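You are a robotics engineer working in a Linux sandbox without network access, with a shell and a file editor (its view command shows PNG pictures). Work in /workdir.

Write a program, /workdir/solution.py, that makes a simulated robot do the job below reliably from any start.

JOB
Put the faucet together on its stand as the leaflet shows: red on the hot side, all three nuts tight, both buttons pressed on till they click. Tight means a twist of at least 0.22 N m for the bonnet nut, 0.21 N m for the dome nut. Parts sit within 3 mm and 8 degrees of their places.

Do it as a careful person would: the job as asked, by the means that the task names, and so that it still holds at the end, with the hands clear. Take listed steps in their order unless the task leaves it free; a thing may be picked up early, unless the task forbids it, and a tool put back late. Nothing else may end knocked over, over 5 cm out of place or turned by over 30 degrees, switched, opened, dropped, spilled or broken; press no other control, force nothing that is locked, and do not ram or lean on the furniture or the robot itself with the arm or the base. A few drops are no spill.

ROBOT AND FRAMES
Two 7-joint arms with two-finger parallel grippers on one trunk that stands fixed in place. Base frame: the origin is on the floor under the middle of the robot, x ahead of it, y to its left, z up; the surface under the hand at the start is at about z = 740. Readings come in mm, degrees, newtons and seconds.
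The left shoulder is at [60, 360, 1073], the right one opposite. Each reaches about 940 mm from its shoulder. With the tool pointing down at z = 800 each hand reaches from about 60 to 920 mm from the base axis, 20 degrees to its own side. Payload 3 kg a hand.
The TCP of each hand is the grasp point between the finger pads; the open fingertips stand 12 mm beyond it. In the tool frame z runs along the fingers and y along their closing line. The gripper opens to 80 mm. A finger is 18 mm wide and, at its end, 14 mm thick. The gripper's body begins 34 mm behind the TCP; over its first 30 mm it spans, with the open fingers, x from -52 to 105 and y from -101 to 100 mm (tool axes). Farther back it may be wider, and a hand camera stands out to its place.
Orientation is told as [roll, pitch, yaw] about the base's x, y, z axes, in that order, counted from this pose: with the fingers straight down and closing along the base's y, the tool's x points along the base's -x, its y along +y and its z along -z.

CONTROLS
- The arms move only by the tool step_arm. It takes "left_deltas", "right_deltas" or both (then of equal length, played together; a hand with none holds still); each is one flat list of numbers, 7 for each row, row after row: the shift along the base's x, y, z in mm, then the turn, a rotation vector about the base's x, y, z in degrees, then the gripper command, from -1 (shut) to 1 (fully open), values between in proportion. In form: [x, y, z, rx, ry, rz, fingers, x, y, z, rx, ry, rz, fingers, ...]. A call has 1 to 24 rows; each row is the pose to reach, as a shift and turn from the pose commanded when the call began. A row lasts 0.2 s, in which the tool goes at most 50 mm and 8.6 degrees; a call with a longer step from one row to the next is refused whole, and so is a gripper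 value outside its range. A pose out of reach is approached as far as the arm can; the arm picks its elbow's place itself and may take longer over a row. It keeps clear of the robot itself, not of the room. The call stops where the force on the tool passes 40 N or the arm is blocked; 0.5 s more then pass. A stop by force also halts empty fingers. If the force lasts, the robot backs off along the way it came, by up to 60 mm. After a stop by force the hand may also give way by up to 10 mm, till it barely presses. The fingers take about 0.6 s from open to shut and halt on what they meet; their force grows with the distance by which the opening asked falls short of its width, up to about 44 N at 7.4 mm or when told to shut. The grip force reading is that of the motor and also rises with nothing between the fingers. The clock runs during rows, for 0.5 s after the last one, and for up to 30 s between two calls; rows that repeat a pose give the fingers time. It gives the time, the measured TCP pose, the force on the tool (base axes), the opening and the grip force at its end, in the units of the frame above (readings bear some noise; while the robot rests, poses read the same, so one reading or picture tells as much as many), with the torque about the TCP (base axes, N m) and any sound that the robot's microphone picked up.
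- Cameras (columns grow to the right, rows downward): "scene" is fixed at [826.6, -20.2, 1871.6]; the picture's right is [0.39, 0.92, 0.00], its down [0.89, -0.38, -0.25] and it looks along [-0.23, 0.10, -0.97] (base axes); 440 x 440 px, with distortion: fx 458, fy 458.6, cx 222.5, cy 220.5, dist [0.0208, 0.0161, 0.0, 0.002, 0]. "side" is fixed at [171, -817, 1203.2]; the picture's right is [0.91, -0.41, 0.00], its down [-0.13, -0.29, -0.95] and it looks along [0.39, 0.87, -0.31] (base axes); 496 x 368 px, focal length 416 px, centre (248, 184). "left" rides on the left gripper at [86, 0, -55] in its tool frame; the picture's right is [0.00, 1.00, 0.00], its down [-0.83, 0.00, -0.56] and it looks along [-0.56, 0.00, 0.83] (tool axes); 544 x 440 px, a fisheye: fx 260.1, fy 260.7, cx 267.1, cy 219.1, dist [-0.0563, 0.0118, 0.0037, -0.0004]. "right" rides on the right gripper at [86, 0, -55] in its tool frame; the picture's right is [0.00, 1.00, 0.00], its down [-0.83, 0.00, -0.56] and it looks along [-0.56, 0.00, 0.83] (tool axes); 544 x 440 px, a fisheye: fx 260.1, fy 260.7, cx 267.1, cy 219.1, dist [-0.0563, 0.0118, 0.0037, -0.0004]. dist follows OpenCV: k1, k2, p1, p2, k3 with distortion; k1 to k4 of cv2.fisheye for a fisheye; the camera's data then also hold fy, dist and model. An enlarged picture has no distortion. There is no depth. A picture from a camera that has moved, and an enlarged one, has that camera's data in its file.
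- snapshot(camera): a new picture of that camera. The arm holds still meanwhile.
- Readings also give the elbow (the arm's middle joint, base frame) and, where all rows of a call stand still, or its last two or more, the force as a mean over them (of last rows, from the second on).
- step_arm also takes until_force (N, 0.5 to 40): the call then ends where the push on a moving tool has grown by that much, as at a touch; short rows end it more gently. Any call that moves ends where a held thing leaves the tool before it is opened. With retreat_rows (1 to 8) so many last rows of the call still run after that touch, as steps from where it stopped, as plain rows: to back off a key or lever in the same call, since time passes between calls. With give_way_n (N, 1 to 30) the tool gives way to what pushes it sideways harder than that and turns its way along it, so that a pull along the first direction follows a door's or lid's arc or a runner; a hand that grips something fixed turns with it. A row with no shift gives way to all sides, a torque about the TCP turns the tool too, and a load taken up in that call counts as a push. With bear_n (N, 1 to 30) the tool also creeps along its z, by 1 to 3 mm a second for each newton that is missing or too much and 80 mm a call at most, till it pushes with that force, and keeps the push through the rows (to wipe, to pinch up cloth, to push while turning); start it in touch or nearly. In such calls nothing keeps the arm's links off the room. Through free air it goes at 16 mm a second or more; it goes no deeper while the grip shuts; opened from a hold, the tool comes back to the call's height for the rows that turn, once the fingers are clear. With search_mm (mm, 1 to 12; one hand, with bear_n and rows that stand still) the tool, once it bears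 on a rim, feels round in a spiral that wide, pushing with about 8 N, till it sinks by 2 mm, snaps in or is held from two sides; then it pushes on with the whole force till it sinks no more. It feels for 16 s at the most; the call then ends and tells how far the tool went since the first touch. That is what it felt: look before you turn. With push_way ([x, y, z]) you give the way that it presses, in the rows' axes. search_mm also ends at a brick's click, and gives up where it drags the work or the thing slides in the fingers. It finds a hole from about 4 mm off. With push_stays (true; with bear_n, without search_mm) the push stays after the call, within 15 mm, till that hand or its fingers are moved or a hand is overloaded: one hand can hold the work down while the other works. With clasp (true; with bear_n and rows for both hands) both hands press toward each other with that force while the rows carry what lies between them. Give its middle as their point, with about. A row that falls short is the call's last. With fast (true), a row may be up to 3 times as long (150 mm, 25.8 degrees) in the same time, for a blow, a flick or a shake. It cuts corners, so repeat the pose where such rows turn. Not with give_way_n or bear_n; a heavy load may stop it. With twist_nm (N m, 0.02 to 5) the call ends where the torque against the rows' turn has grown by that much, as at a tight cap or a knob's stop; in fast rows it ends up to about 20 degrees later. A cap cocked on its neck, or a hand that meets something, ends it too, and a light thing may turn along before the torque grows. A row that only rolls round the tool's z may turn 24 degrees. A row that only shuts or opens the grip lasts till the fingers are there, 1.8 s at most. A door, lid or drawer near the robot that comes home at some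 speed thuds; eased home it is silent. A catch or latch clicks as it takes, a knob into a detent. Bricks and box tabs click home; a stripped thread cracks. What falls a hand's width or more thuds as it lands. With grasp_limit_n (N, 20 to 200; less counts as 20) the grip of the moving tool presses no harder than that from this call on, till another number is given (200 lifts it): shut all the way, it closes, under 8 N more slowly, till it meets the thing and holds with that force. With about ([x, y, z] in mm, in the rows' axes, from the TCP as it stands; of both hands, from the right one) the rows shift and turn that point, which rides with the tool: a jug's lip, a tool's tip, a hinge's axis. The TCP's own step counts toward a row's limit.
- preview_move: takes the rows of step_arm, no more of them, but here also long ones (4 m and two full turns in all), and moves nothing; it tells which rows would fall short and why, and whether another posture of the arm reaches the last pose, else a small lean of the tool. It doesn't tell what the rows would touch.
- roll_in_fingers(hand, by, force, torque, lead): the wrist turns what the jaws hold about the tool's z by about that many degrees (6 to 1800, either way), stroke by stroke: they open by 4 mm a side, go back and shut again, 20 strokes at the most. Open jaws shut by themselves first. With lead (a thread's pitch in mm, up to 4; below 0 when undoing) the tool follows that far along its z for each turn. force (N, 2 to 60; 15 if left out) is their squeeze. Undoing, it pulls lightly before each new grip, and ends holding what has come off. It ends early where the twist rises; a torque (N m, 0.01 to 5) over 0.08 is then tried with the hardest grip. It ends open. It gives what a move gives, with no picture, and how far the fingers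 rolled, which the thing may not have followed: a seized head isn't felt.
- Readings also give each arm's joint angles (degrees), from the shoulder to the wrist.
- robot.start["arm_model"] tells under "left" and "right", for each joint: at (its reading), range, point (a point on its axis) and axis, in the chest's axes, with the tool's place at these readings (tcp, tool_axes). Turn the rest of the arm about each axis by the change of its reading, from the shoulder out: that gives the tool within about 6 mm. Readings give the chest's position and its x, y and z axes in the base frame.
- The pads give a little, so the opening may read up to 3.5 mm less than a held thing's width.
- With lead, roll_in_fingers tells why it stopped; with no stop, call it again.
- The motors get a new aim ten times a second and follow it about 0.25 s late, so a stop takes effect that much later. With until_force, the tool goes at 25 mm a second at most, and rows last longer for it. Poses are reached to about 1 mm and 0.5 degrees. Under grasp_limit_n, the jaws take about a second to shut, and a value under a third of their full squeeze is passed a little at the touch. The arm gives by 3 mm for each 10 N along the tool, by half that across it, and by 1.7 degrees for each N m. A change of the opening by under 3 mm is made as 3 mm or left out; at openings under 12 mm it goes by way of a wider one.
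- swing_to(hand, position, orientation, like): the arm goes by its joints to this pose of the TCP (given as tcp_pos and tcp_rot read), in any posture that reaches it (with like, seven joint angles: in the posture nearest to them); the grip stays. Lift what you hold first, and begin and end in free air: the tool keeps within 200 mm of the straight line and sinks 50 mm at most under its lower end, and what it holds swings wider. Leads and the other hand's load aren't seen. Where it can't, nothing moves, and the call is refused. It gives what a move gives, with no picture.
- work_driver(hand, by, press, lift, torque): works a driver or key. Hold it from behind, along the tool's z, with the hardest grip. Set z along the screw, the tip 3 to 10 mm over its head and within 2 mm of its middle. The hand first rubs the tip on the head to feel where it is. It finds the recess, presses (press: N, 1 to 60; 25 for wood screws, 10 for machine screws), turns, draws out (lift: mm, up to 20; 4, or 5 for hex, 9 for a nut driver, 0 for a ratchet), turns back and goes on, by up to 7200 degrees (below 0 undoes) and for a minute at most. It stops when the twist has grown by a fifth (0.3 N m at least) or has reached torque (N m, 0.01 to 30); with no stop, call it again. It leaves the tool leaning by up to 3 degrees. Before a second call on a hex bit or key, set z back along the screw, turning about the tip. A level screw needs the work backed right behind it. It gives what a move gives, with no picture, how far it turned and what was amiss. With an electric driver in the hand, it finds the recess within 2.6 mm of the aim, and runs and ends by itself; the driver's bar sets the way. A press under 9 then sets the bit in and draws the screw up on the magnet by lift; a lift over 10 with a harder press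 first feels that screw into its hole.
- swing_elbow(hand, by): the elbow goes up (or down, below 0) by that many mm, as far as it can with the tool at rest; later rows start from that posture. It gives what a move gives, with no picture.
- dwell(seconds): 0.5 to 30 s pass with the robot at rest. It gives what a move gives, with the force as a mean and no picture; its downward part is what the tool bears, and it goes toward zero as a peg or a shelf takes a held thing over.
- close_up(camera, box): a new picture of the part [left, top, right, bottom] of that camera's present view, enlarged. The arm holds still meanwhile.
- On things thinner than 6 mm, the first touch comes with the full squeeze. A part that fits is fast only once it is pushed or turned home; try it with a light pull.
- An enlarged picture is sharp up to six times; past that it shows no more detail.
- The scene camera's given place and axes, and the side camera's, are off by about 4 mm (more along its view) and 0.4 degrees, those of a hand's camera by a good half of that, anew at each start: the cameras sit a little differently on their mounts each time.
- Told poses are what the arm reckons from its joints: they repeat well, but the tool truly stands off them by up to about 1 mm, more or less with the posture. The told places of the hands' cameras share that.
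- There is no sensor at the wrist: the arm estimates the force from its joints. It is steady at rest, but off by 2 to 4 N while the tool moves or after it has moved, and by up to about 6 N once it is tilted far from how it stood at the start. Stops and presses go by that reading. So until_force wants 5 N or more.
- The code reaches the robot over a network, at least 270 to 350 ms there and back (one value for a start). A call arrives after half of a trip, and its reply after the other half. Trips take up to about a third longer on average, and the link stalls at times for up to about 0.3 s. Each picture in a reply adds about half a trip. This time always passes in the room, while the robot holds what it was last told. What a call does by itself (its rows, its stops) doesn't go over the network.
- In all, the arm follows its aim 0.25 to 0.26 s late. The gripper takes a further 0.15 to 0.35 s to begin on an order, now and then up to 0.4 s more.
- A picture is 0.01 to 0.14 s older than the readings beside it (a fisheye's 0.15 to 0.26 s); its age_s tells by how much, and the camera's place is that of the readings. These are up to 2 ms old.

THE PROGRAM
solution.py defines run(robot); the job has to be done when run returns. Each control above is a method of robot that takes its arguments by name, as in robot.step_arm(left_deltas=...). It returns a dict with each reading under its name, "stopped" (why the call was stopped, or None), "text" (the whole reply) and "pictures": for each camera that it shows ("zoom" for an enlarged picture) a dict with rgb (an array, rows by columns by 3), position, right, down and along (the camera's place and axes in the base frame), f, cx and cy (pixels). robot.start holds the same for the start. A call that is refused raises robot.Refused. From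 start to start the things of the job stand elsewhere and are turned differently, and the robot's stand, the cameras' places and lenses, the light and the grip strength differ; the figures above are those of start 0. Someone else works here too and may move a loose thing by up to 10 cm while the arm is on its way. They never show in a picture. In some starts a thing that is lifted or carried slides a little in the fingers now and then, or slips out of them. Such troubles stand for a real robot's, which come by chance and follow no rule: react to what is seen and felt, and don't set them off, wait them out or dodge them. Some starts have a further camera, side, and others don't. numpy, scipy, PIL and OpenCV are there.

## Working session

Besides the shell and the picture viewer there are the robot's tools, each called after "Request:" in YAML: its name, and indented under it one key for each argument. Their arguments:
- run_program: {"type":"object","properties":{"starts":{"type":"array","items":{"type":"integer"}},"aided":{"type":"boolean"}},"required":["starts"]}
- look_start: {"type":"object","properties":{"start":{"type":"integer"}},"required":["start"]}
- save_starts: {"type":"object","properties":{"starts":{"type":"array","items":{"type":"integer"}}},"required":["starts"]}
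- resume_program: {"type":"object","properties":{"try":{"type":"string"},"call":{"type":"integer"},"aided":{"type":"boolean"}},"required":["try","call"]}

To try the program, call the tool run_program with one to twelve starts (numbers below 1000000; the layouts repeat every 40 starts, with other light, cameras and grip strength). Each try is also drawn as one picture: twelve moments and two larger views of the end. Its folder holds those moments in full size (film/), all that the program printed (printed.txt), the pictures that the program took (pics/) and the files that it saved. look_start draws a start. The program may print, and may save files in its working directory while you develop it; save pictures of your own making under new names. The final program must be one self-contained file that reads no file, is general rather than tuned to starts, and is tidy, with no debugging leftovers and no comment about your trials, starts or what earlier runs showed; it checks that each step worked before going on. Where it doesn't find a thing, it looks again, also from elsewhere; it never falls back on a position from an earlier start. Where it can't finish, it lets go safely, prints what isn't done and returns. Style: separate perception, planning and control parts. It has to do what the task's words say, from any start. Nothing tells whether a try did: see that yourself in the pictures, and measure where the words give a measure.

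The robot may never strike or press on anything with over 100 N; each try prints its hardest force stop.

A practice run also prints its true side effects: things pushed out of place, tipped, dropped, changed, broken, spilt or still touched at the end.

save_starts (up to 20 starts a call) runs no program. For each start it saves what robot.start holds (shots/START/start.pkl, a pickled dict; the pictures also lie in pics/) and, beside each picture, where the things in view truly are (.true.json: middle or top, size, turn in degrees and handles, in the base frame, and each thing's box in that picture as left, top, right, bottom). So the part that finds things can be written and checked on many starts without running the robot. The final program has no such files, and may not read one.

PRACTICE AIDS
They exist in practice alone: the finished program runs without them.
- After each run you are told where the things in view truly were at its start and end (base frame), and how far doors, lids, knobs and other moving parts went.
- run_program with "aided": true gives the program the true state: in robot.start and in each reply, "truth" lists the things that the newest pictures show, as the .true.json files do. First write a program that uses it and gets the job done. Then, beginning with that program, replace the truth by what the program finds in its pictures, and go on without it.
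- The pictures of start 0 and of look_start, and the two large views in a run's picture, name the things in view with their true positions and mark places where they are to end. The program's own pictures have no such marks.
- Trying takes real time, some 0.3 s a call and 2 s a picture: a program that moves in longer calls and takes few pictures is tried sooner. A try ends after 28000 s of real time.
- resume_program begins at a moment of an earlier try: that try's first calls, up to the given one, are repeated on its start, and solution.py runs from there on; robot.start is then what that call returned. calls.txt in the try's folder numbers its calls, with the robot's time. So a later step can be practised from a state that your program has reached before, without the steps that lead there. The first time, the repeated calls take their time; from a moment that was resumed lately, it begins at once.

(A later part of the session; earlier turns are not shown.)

```bash
cd /workdir/dev; wc -l p?_*.py; cat p5_control.py
```

```text
   175 p1_geometry.py
   248 p2_shapes.py
   505 p3_perception.py
   541 p4_planning.py
   244 p5_control.py
   414 p6_job.py
  2127 total
# ========================================================================= control

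MOST_ROWS = 24
PARK_Z = 1060.0
SWING_ROOM = 110.0          # how far over its travel height the hand is for a swing
MOST_WINDING = 110.0        # of the first and third joints
GIVE_PER_TORQUE = 1.7       # degrees for each N m


class Trouble(Exception):
    """Something didn't go as it should."""


class Shortfall(Trouble):
    """An arm didn't get to a pose."""


class Link:
    """The robot, with its newest readings."""

    def __init__(self, robot):
        self.robot, self.readings = robot, dict(robot.start)
        self.clicks = 0         # how many it has heard

    def call(self, name, **arguments):
        try:
            reply = getattr(self.robot, name)(**arguments)
        except self.robot.Refused as refusal:
            log('  refused', str(refusal)[:300])
            raise Trouble(f'{name} was refused: {refusal}') from refusal
        self.readings.update(reply)
        self.clicks += any(line.startswith('heard') and ('snap' in line or 'click' in line)
                           for line in reply['text'].splitlines())
        return reply


class Arm:
    """One arm with its gripper and its camera."""

    def __init__(self, link, side):
        self.link, self.side = link, side
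        self.outward = 1 if side == 'left' else -1
        self.reach, self.camera = Reach(link.readings, side), Camera()
        self.aim = self.pose            # the pose last asked for
        self.commanded = self.pose      # the pose that the robot counts its rows from
        self.fingers = 1.0              # the gripper's command
        self.load, self.width = None, 0.0       # the thing in the fingers, in the tool frame, and its width there
        picture = link.readings['pictures'][side]
        self.lens = {key: picture[key] for key in ('f', 'cx', 'cy', 'dist')}
        self.picture_size = np.array(picture['rgb'].shape[1::-1])
        self.eye = inverse(self.pose) @ pose_of_picture(picture)

    def reading(self, name):
        return np.array(self.link.readings[f'{self.side}_{name}'])

    @property
    def pose(self):
        angles = Rotation.from_euler('xyz', self.reading('tcp_rot'), degrees=True)
        return frame(self.reading('tcp_pos'), angles.as_matrix() @ TOOL_DOWN)

    @property
    def opening(self):
        return float(self.reading('opening'))

    @property
    def hand(self):
        return Thing(gripper(self.opening), self.pose)

    @property
    def held(self):
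        return Thing(self.load.shape, self.pose @ self.load.pose)

    @property
    def wound(self):
        """Whether the first and third joints have wound up against each other."""
        return np.abs(self.reading('joint angles')[[0, 2]]).max() > MOST_WINDING

    def rows(self, poses):
        origin = self.commanded
        return [float(number) for pose in poses for number in
                (*(pose - origin)[:3, 3], *rotvec_of(pose[:3, :3] @ origin[:3, :3].T), self.fingers)]

    def follow(self, poses, **options):
        """Go through the poses, a row each; tells why the arm stopped, if it did."""
        for first in range(0, len(poses), MOST_ROWS - 4):
            part = poses[first:first + MOST_ROWS - 4]
            reply = self.link.call('step_arm', **{f'{self.side}_deltas': self.rows(part)}, **options)
            short = 'out of reach' in reply['text'] and np.linalg.norm((self.pose - part[-1])[:3, 3]) > 8
            self.aim = self.commanded = self.pose if reply['stopped'] or short else part[-1]
            if reply['stopped']:
                return reply['stopped']
            if short:
                log('  short', extra(reply)[:150], self.reading('joint angles'))
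                raise Shortfall(f'the {self.side} arm can not reach a pose')
        return None

    def move(self, *goals, step=45.0):
        """Go straight to each goal in turn, through free air."""
        for way in (goals, goals[-1:]):
            poses = [self.aim]
            for goal in way:
                poses += self.reach.route(poses[-1], goal, step)
            stopped = self.follow(poses[1:])
            if stopped:
                raise Trouble(f'the {self.side} arm was stopped: {stopped}')
            if self.settle():
                return
            if np.linalg.norm((self.pose - goals[-1])[:3, 3]) > 15:
                break
        self.aim = self.pose
        raise Shortfall(f'the {self.side} arm fell short of a pose')

    def settle(self):
        """In free air: allow for how far the arm stands off its aim; tells whether that is little."""
        shift, twist = (self.pose - self.aim)[:3, 3], rotvec_of(self.pose[:3, :3] @ self.aim[:3, :3].T)
        arrived = np.linalg.norm(shift) < 2.5 and np.linalg.norm(twist) < 2
        share = 0.6 if arrived else 1.0
        arrived or log('  off', shift, twist)
        self.commanded = frame(self.aim[:3, 3] + share * shift, turn(share * twist) @ self.aim[:3, :3])
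        if not arrived:
            self.aim = self.commanded
        return arrived

    def unwind(self):
        """If the arm is wound up: go high up and swing back to the usual posture."""
        if not self.wound:
            return
        height = travel_height(self.aim, self.load) + SWING_ROOM
        for _ in range(12):         # at a joint's end it gets there only bit by bit
            if self.aim[2, 3] < height - 1:
                with suppress(Shortfall):
                    self.move(at_height(self.aim, height), step=20)
        joints = self.reading('joint angles')
        like = [wrap(joints[0] + joints[2]), joints[1] * np.sign(np.cos(np.radians(joints[2]))), 0, *joints[3:]]
        for shift in (0, 0, 40), (-60, 0, 40), (-60, 80 * self.outward, 0), (-140, 40 * self.outward, 80):
            if self.wound and self.aim[2, 3] > height - 40:
                with suppress(Trouble):
                    self.link.call('swing_to', hand=self.side, position=(self.reading('tcp_pos') + shift).tolist(),
                                   orientation=self.reading('tcp_rot').tolist(), like=[float(angle) for angle in like])
                    self.aim = self.commanded = self.pose
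                log('  unwound', joints, self.reading('joint angles'))

    def travel(self, goal):
        """Go up, over everything on the table, and down to a goal."""
        height = max(travel_height(self.aim, self.load), travel_height(goal, self.load))
        over = at_height(goal, max(height, goal[2, 3]))
        try:
            self.move(*[at_height(self.aim, height)] * bool(self.aim[2, 3] < height), over)
        except Shortfall:
            if not self.wound:
                raise
        self.unwind()
        if self.aim[2, 3] < height - 5:
            raise Shortfall(f'the {self.side} arm can not get up')
        for pose in over, goal:
            if not np.allclose(self.aim, pose, atol=0.01):
                self.move(pose)

    def park(self):
        rest = tool_pose((380, 520 * self.outward, PARK_Z))
        if np.linalg.norm(self.aim - rest) > 10:
            self.travel(rest)

    def feel(self, shift, force=8.0, step=2.0):
        """Move by a shift till something is touched; tells whether something was."""
        start = self.aim
        stopped = self.follow(self.reach.route(start, shifted(start, shift), step), until_force=force)
        if stopped and 'line' in stopped:
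            way = unit(shift)
            self.aim = self.commanded = shifted(start, way * (way @ (self.pose - start)[:3, 3]))
        return bool(stopped)

    def drive(self, tool, force):
        """Push the tool straight down to a pose, as far as a force takes it; tells how far it fell short."""
        rest = self.reading('force')[2]
        for _ in range(int((self.pose - tool)[2, 3] / 8) + 8):
            miss, spare = (tool - self.pose)[:3, 3], force - (self.reading('force')[2] - rest)
            if miss[2] > -0.5 or spare < 1:
                break
            depth = max(miss[2], -10 if spare > 5 else -0.4 * spare)
            lead = (self.aim - tool)[:2, 3]
            aside = np.clip(lead + np.clip(0.7 * miss[:2], -0.8, 0.8), -1.8, 1.8) - lead
            if self.feel(np.append(aside, depth), max(5.0, spare), 1.5):
                break
        log('    drive', (self.pose - tool)[:3, 3], self.reading('force'))
        self.relax()
        return (self.pose - tool)[2, 3]

    def relax(self):
        """Stop pushing."""
        if np.linalg.norm((self.pose - self.aim)[:3, 3]) > 1:
            self.follow([frame(self.pose[:3, 3], self.aim[:3, :3])])

    def twist(self):
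        """How hard a turn about the tool's z is resisted: by the torque, and by how far the arm gives."""
        lag = rotvec_of(self.pose[:3, :3].T @ self.aim[:3, :3])[2]
        return (-self.reading('wrist_torque') @ self.pose[:3, 2] + lag / GIVE_PER_TORQUE) / 2

    def set_opening(self, width):
        """The fingers go to this opening during the next move."""
        self.fingers = float(np.clip(width / 40 - 1, -1, 1))

    def open(self, width):
        self.set_opening(width)
        self.load = None
        self.follow([self.aim])

    def shut(self, force=200.0):
        self.set_opening(0)
        self.follow([self.aim], grasp_limit_n=force)

    def grip(self, thing, width):
        """Shut the fingers on a thing."""
        self.shut()
        self.width = width
        if not self.holds():
            raise Trouble(f'the fingers missed the {thing.shape.name}')

    def holds(self):
        return self.fingers == -1 and self.width - 4.5 < self.opening < self.width + 2.5

    def rise(self):
        """Go straight up to where the hand is clear of everything."""
        self.relax()
        height = travel_height(self.aim, self.load)
        if self.aim[2, 3] < height:
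            self.move(at_height(self.aim, height), step=20)

    def close_up(self, box):
        box = np.clip(np.rint(box), 0, np.tile(self.picture_size, 2)).astype(int)
        reply = self.link.call('close_up', camera=self.side, box=box.tolist())
        return View(reply['pictures']['zoom'], self.camera, self.hand)

    def look(self, point, span):
        """A view of what lies within a span of a point."""
        ray = carry(inverse(self.pose @ self.eye), point)
        angle = np.arctan2(np.hypot(*ray[:2]), ray[2])
        bent = angle * (1 + np.dot(self.lens['dist'], angle ** np.array([2, 4, 6, 8])))
        centre = np.array([self.lens['cx'], self.lens['cy']]) + self.lens['f'] * bent * unit(ray[:2])
        half = self.lens['f'] * np.clip(np.arctan2(span, np.linalg.norm(ray)), 0.15, 0.7)
        centre = np.clip(centre, half, self.picture_size - half)
        return self.close_up([*(centre - half), *(centre + half)])
```

```bash
cd /workdir/dev; cat p6_job.py
```

```text
# ============================================================================= job

MOST_TRIES = 12
HOME = 2.3                  # a part that is no farther than this from its place is home
HOVER = 87.0                # the height over the deck at which a held part is checked
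THREAD_PITCH = 1.5
TIGHT, TWIST_NOISE = 0.22, 0.07
SEARCH = [0 * X] + [turn(Z * angle) @ X * radius for radius in (1.2, 2.4) for angle in (0, 180, 90, 270)]


def is_tight(twists):
    """Whether a nut's twist has been above what it needs, beyond the readings' noise.

    Once the nut stands, the fingers ratchet over its flats: it is the peaks that count.
    """
    free = min(np.median(twists), 0.1)
    return any(np.mean(sorted(twists[-last:])[-peaks:]) - free > TIGHT + spare * TWIST_NOISE
               for last, peaks, spare in ((3, 2, 2.2), (12, 3, 1.3), (40, 8, 0.7)) if peaks < len(twists))


class Job:
    def __init__(self, robot):
        self.link = Link(robot)
        self.arms = [Arm(self.link, side) for side in ('left', 'right')]
        self.scene, self.surveys, self.clicks_before = Scene(), 0, 0
        self.planner = Planner(self.scene, {arm.side: arm.reach for arm in self.arms})

    def arm(self, side):
        return self.arms[side == 'right']

    def other(self, arm):
        return self.arms[arm is self.arms[0]]

    # ---- looking

    def sweep(self, arm):
        """Views from above of the arm's half of the table."""
        self.other(arm).park()
        views = []
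        ahead, aside = ((0, 0), (-50, 70), (20, -70))[self.surveys % 3]
        for x, y, lean in ((500, 430, 12), (740, 430, 0), (720, 140, 0), (500, 140, 12)):
            arm.travel(tool_pose((x + ahead, (y + aside) * arm.outward, 1060), lean=lean))
            views.append(arm.look(carry(arm.pose, (38, 0, 125)), 102))
        arm.camera.table_colour = np.median([view.rgb[::4, ::4] for view in views], axis=(0, 1, 2))
        return views

    def calibrate(self, arm, guess):
        """Learn where the stand is for this hand, and how its camera sits, from six views."""
        self.other(arm).park()
        views = []
        for x, y, z, yaw in ((-50, 0, 190, 0), (40, 0, 130, 0), (0, -20, 130, 90), (0, 50, 190, 90),
                             (-40, 0, 130, 175), (20, 20, 190, 175)):
            pose = tool_pose(guess.position + (x, y * arm.outward, z), -yaw * arm.outward)
            if arm.reach.cost(pose) < np.inf:
                arm.travel(pose)
                views.append(arm.look(guess.position, 125))
        slid = [slide_onto_edges(about_middle(guess, turn(Z * yaw)), views, grid(X, Y, 8, 1)) for yaw in range(-4, 5, 2)]
        stand = fit(max(slid, key=lambda thing: thing.score), views, [5, 5, 0, 0, 0, 3], reach=6, camera=arm.camera)
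        log('calibrated', arm.side, stand, len(views))
        if stand.score < 0.45:
            raise Trouble('the stand was not seen clearly')
        self.scene.stand[arm.side] = stand.pose

    def survey(self):
        views = [view for arm in self.arms for view in self.sweep(arm)]
        self.surveys += 1
        if len(self.scene.stand) < 2:
            guesses = Mosaic(views).candidates(STAND, 1)
            if not guesses:
                raise Trouble('the stand was not found')
            for arm in self.arms[::-1]:
                self.calibrate(arm, guesses[0])
        self.scene.take_stock('right', Mosaic(views))
        log('survey; missing', [shape.name for shape in self.scene.missing()], len(self.scene.furniture))

    def locate(self, arm, thing, views):
        """Refit a lying part to close views."""
        others = self.scene.around(arm.side, thing)
        found = relocate(thing, views, others, self.scene.upset)
        (found.score > 0.45 and confirms(views[-1], found, others) > 0.3 and found.shape is thing.shape and not found.shape.tumbled_from) or log('  located', found, confirms(views[-1], found, others), error(found), show=(views[-1], [found], others))
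        if found.score < 0.3 or confirms(views[-1], found, others) < 0.12:
            self.scene.loose.remove(thing)
            raise Trouble(f'the {thing.shape.name} is not where it was')
        thing.shape, thing.pose = found.shape, found.pose

    def measure_load(self, arm):
        """Refit the part in the fingers."""
        held = arm.held
        if not arm.holds():
            raise Trouble(f'the {held.shape.name} has slipped out')
        view = arm.look(carry(arm.pose, Z * 15), 45) if held.shape is SPOUT else arm.look(held.middle, held.shape.span)
        others = self.scene.around(arm.side, held)
        found = refit_held(held, arm.pose, view, others)
        if held.shape.part is ROD:
            view = arm.look(found.position, 25)
            found = find_tip(found, arm.pose, view, others)
        log('  in hand', found, 'shift', (inverse(arm.pose) @ found.pose - arm.load.pose)[:3, 3], 'turn', np.linalg.norm(rotvec_of((inverse(held.pose) @ found.pose)[:3, :3])), error(found), show=(view, [found], others))
        arm.load = Thing(held.shape, inverse(arm.pose) @ found.pose, found.score)

    # ---- taking and setting down

    def close_on(self, arm, thing, grasp):
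        """Grip a thing, which the fingers centre and align between them."""
        arm.grip(thing, grasp.width)
        load = inverse(arm.pose) @ thing.pose
        if thing.shape.part.round:
            load = frame(rotation=turn_between(load[:3, 2], load[:3, 2] * (X + Z))) @ load
        load[1, 3] -= load[1, 3] if thing.shape.part.round else carry(load, grasp.pose[:3, 3])[1]
        arm.load = Thing(thing.shape, load)
        log('  gripped', arm.opening, arm.reading('gripper_force'))
        self.measure_load(arm)

    def pick(self, errand):
        """Take a part from where it lies; gives the arm that holds it."""
        arm, thing, grasp = self.arm(errand.side), errand.thing, errand.grasp
        planned, tool = replace(thing), thing.pose @ grasp.pose
        log('pick', thing, arm.side, 'yaw %.0f lean %.0f cost' % (heading(-tool[:3, 0]), 180 - tilt_of(tool)), errand.cost)

        def sight(views):
            views = [*views, arm.look(thing.middle, thing.shape.span)]
            self.locate(arm, thing, views)
            now = shifted(tool, thing.position - planned.position) if thing.shape.round else thing.pose @ grasp.pose
            if thing.shape is not planned.shape or not alike(now, tool, 5, 10):
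                raise Trouble(f'the {thing.shape.name} has moved')
            return views, now

        self.other(arm).park()
        arm.set_opening(grasp.opening)
        arm.travel(at_height(tool, travel_height(tool)))
        self.scene.review(arm.side, arm.look(thing.middle, 130))
        if thing not in self.scene.loose:
            raise Trouble(f'the {thing.shape.name} is not where it was')
        views, aim = sight([])
        drop = max(thing.skin[:, 2].max() - lowest_point(aim, grasp.opening), 0) + 6
        arm.move(shifted(aim, Z * (drop + 15)), shifted(aim, Z * drop))
        views, aim = sight(views)
        arm.move(shifted(aim, Z * drop))
        self.planner.failures.append(aim)       # till the grip has worked
        if arm.feel(-Z * drop, 12, 4) and arm.pose[2, 3] > aim[2, 3] + 2.5:
            raise Trouble(f'the fingers met something beside the {thing.shape.name}')
        if not thing.shape.leans:
            sight(views)
        self.scene.loose.remove(thing)
        self.close_on(arm, thing, grasp)
        self.planner.failures.pop()
        way_out = self.planner.way_out(arm.side, thing)
        if way_out.any():
            arm.move(shifted(arm.aim, Z * 2), shifted(arm.aim, Z * 2 + way_out), step=8)
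        arm.move(shifted(arm.aim, Z * 30), step=15)
        if thing.shape is ROD:      # its tip shows only once it is out of the holder
            arm.rise()
            self.measure_load(arm)
        return arm

    def set_down(self, arm):
        """Put the held part on a free spot of the table."""
        self.measure_load(arm)
        width = arm.opening + 2
        cost, pose = self.planner.resting_place(arm.side, arm.held, Grasp(inverse(arm.load.pose), width))
        if cost == np.inf:
            raise Trouble(f'there is no room for the {arm.load.shape.name}')
        log('set down at', pose[:3, 3])
        arm.travel(shifted(pose, Z * 60) @ inverse(arm.load.pose))
        self.measure_load(arm)
        tool = pose @ inverse(arm.load.pose)
        arm.move(shifted(tool, Z * 8), step=20)
        arm.drive(shifted(tool, -Z * 3), 6)
        self.scene.loose += at_rest(Thing(arm.load.shape, pose))
        arm.open(width + 10)
        arm.move(shifted(arm.aim, Z * 60), step=20)

    def hand_over(self, giver):
        """Pass the spout, held by its tube, to the other hand, which takes it by the hub; gives that arm."""
        taker, grasp = self.other(giver), plain_grasps(SPOUT)[0]
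        self.measure_load(giver)
        cost, pose = self.planner.meeting(giver.side, Grasp(inverse(giver.load.pose), giver.opening))
        if cost == np.inf:
            raise Trouble('the hands can not meet')
        giver.travel(pose @ inverse(giver.load.pose))
        self.measure_load(giver)
        spout, views = giver.held, []
        taker.set_opening(grasp.opening)
        for distance in (90, 35):
            taker.travel(spout.pose @ grasp.pose @ frame(-Z * distance))
            views.append(taker.look(carry(spout.pose, (-20, 0, 30)), 70))
            spout = fit(spout, views, [2, 2, 2, 2, 2, 2], [giver.hand], 4)
            log('  offered', spout, (inverse(giver.held.pose) @ spout.pose)[:3, 3], show=(views[-1], [spout], [giver.hand]))
        if spout.score < 0.3:
            raise Trouble('the spout was not seen in the other hand')
        tool = spout.pose @ grasp.pose
        taker.move(tool @ frame(-Z * 30), tool, step=10)
        taker.grip(spout, grasp.width)
        giver.open(giver.opening + 14)
        giver.move(giver.aim @ frame(-Z * 70), step=20)
        self.close_on(taker, spout, grasp)
        giver.park()
        return taker

    def make_room(self):
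        """Shift the parts that the growing faucet would keep the hands from."""
        things = self.planner.shut_in()
        log('shut in', *things)
        for _ in range(8):
            errand = self.planner.shifting([thing for thing in things if thing in self.scene.loose])
            if errand is None:
                return
            self.set_down(self.pick(errand))

    def fetch(self, step):
        """Take a step's part so that it can be put in its place; gives the arm that holds it."""
        for _ in range(8):
            if not self.scene.lying(step.shape):
                self.survey()
            errand = self.planner.fetching(step)
            if errand:
                arm = self.pick(errand)
                return self.hand_over(arm) if step.shape is SPOUT else arm
            errand = self.planner.shifting(self.scene.lying(step.shape))
            if errand is None:
                break
            self.set_down(self.pick(errand))
        raise Trouble(f'no hand can take the {step.shape.name}')

    # ---- putting on

    def height(self, arm):
        """Of the held part's foot over the deck."""
        return arm.held.position[2] - self.scene.stand[arm.side][2, 3]

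    def tool_for(self, arm, goal, height):
        """The tool's pose that holds the part over its goal, with its foot at a height over the deck."""
        return at_height(goal, self.scene.stand[arm.side][2, 3] + height) @ inverse(arm.load.pose)

    def align(self, arm, goal, height):
        tool = self.tool_for(arm, goal, height)
        for _ in range(5):
            arm.move(shifted(tool, Z * 4), step=12)
            arm.move(tool, step=4)
            if apart(arm.held.pose, goal) < 0.35:
                break
        log('  aligned', _, (arm.pose - tool)[:3, 3], rotvec_of((inverse(goal) @ arm.held.pose)[:3, :3]))

    def sink(self, arm, goal, height, force):
        """Push the held part down to a height, as far as a force takes it; tells the height that it got to."""
        return height + arm.drive(self.tool_for(arm, goal, height), force)

    def hover(self, arm, step):
        """Carry the held part over its place and check it there; gives its goal."""
        cost, goal = self.planner.goal(arm.side, step, Grasp(inverse(arm.load.pose), arm.opening))
        if cost == np.inf:
            raise Trouble(f'the {step.shape.name} is held so that it can not be put on')
        tool = self.tool_for(arm, goal, HOVER)
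        if apart(arm.aim, tool) < 10:
            arm.move(at_height(arm.aim, tool[2, 3]), tool, step=15)
        else:
            arm.travel(tool)
        self.measure_load(arm)
        return goal

    def put_on(self, arm, step):
        """Lower the held part into its place, feeling round for the way in, and let go of it there."""
        for offset in SEARCH:
            goal = shifted(self.hover(arm, step), offset)
            self.align(arm, goal, step.entry + 1.5)
            depth = max(step.caught - 3, step.release)
            height = self.sink(arm, goal, depth, LIGHT_PUSH)
            if step.caught < height < step.entry - 4:
                height = self.sink(arm, goal, depth, 2 * LIGHT_PUSH)
            log('  sank to', height, offset)
            if height < step.caught:
                break
        else:
            raise Trouble(f'{step.title} does not go in')
        height = self.sink(arm, goal, step.release, step.force)
        log('  released at', height, 'clicks', self.link.clicks)
        self.scene.built.append(step.part)
        arm.open(arm.opening + 9)
        arm.rise()
        return height

    def press(self, step, height, force):
        """Press with the fingertips on a part whose foot is below a height; tells how far it is from home."""
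        cost, *plan = self.planner.pressing(step)
        if cost == np.inf:
            raise Trouble(f'there is no room to press {step.title}')
        arm, tool = self.arm(plan[0]), plan[1]
        self.other(arm).park()
        arm.set_opening(step.straddle)
        arm.travel(shifted(tool, Z * 75))
        arm.move(shifted(tool, Z * (height - step.place[2] + 8)), step=15)
        proud = arm.drive(shifted(tool, -Z * 4), force) - 4
        arm.rise()
        log('  pressed', step.title, arm.side, proud, 'clicks', self.link.clicks, check(self, step))
        return proud

    def screw(self, step, proud):
        """Turn a nut down from so far above its place, a quarter turn at a time, till it is tight."""
        cost, *plan = self.planner.screwing(step)
        if cost == np.inf:
            raise Trouble(f'there is no room to turn {step.title}')
        arm, home = self.arm(plan[0]), plan[1]
        width, twists, thread = GRIPS[step.shape][1], [], proud * 360 / THREAD_PITCH

        def at(turned, angle):
            left = max(thread - turned - angle, 0) * THREAD_PITCH / 360
            return shifted(home, Z * left) @ frame(rotation=turn(Z * (angle - 45)))

        self.other(arm).park()
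        arm.set_opening(width + 9)
        arm.travel(shifted(at(0, 45), Z * 50))
        if arm.feel(-Z * 50, 12, 4):
            raise Trouble(f'the fingers met something beside {step.title}')
        for turned in range(0, int(thread) + 630, 90):
            arm.follow([at(turned, angle) for angle in ((67.5, 45) if turned else ()) + (22.5, 0)], fast=True)
            arm.settle()
            arm.grip(step.part, width)
            stride = 7.5 if turned > thread - 330 else 90
            for angle in np.arange(stride, 91, stride):
                arm.follow([at(turned, angle - back) for back in np.arange(stride - 7.5, -1, -7.5)])
                twists.append(arm.twist())
                tight = len(twists) > 4 and is_tight(twists[:-2])       # two more steps for good measure
                if tight:
                    break
            arm.open(width + 9)
            if tight:
                log('  tight', turned + angle, 'of', thread, np.array(twists[-12:]), np.median(twists), np.std(twists[:-4]))
                arm.move(at(turned, 45))
                arm.rise()
                return
        log('  twists', np.array(twists))
        raise Trouble(f'{step.title} does not get tight')

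    # ---- the whole job

    def carry_out(self, step):
        """Do a step, or what is left of it, and check it."""
        height = step.entry
        if len(self.scene.built) == STEPS.index(step):
            if step.shape in (CARTRIDGES['red'], SPOUT):
                self.make_room()
            self.clicks_before = self.link.clicks
            height = self.put_on(self.fetch(step), step)
        unclicked = step.clicks and self.link.clicks == self.clicks_before
        proud = self.press(step, height, FIRM_PUSH if step.shape is GASKET or unclicked else LIGHT_PUSH)
        if step.screwed and -HOME < proud < step.caught - step.place[2] + 1:
            self.screw(step, proud)
            proud = self.press(step, height, LIGHT_PUSH)
        for _ in range(3):
            if proud > HOME / 2:
                proud = self.press(step, height, FIRM_PUSH)
        if abs(proud) > HOME:
            self.scene.built.pop()
            if proud > 0:
                self.scene.loose.append(Thing(step.shape, shifted(self.scene.stand['right'] @ step.part.pose, Z * proud)))
            raise Trouble(f'{step.title} is not home')
        if step.clicks and self.link.clicks == self.clicks_before:
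            raise Trouble(f'{step.title} has not clicked')

    def free_hands(self):
        """Set down what the hands hold and take them up into free air."""
        for arm in self.arms:
            if arm.load is not None and not arm.holds():
                arm.load = None
            if arm.load is None and arm.opening < 75:
                arm.open(arm.opening + 5)
            arm.rise()
        for arm in self.arms:
            if arm.wound:
                arm.move(shifted(arm.aim, Z * max(0, PARK_Z - arm.aim[2, 3])))
                arm.unwind()
            if arm.load is not None:
                self.set_down(arm)

    def attempt(self, action, *arguments):
        """Try an action till it works, freeing the hands and looking for lost parts after each trouble."""
        for tries in range(MOST_TRIES):
            try:
                if tries:
                    self.free_hands()
                    if self.scene.stand and self.scene.missing():
                        self.survey()
                return action(*arguments)
            except Trouble as trouble:
                print(f'Trouble: {trouble}.')
                log('TROUBLE', check(self, None))
        raise Trouble(f'{MOST_TRIES} tries were not enough')

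    def assemble(self):
        """Tells which steps are left undone."""
        done = 0
        try:
            self.attempt(self.survey)
            for step in STEPS:
                self.attempt(self.carry_out, step)
                done += 1
                save(self, 'step%d' % done)
        except Trouble as trouble:
            print(f'Giving up: {trouble}.')
        return STEPS[done:]

    def withdraw(self):
        self.free_hands()
        for arm in self.arms:
            arm.park()


def run(robot):
    job = Job(robot)
    undone = job.assemble()
    try:
        job.attempt(job.withdraw)
    except Trouble:
        print('The hands are not clear.')
    print('Not done: ' + ', '.join(step.title for step in undone) if undone else 'The faucet is put together.')
```

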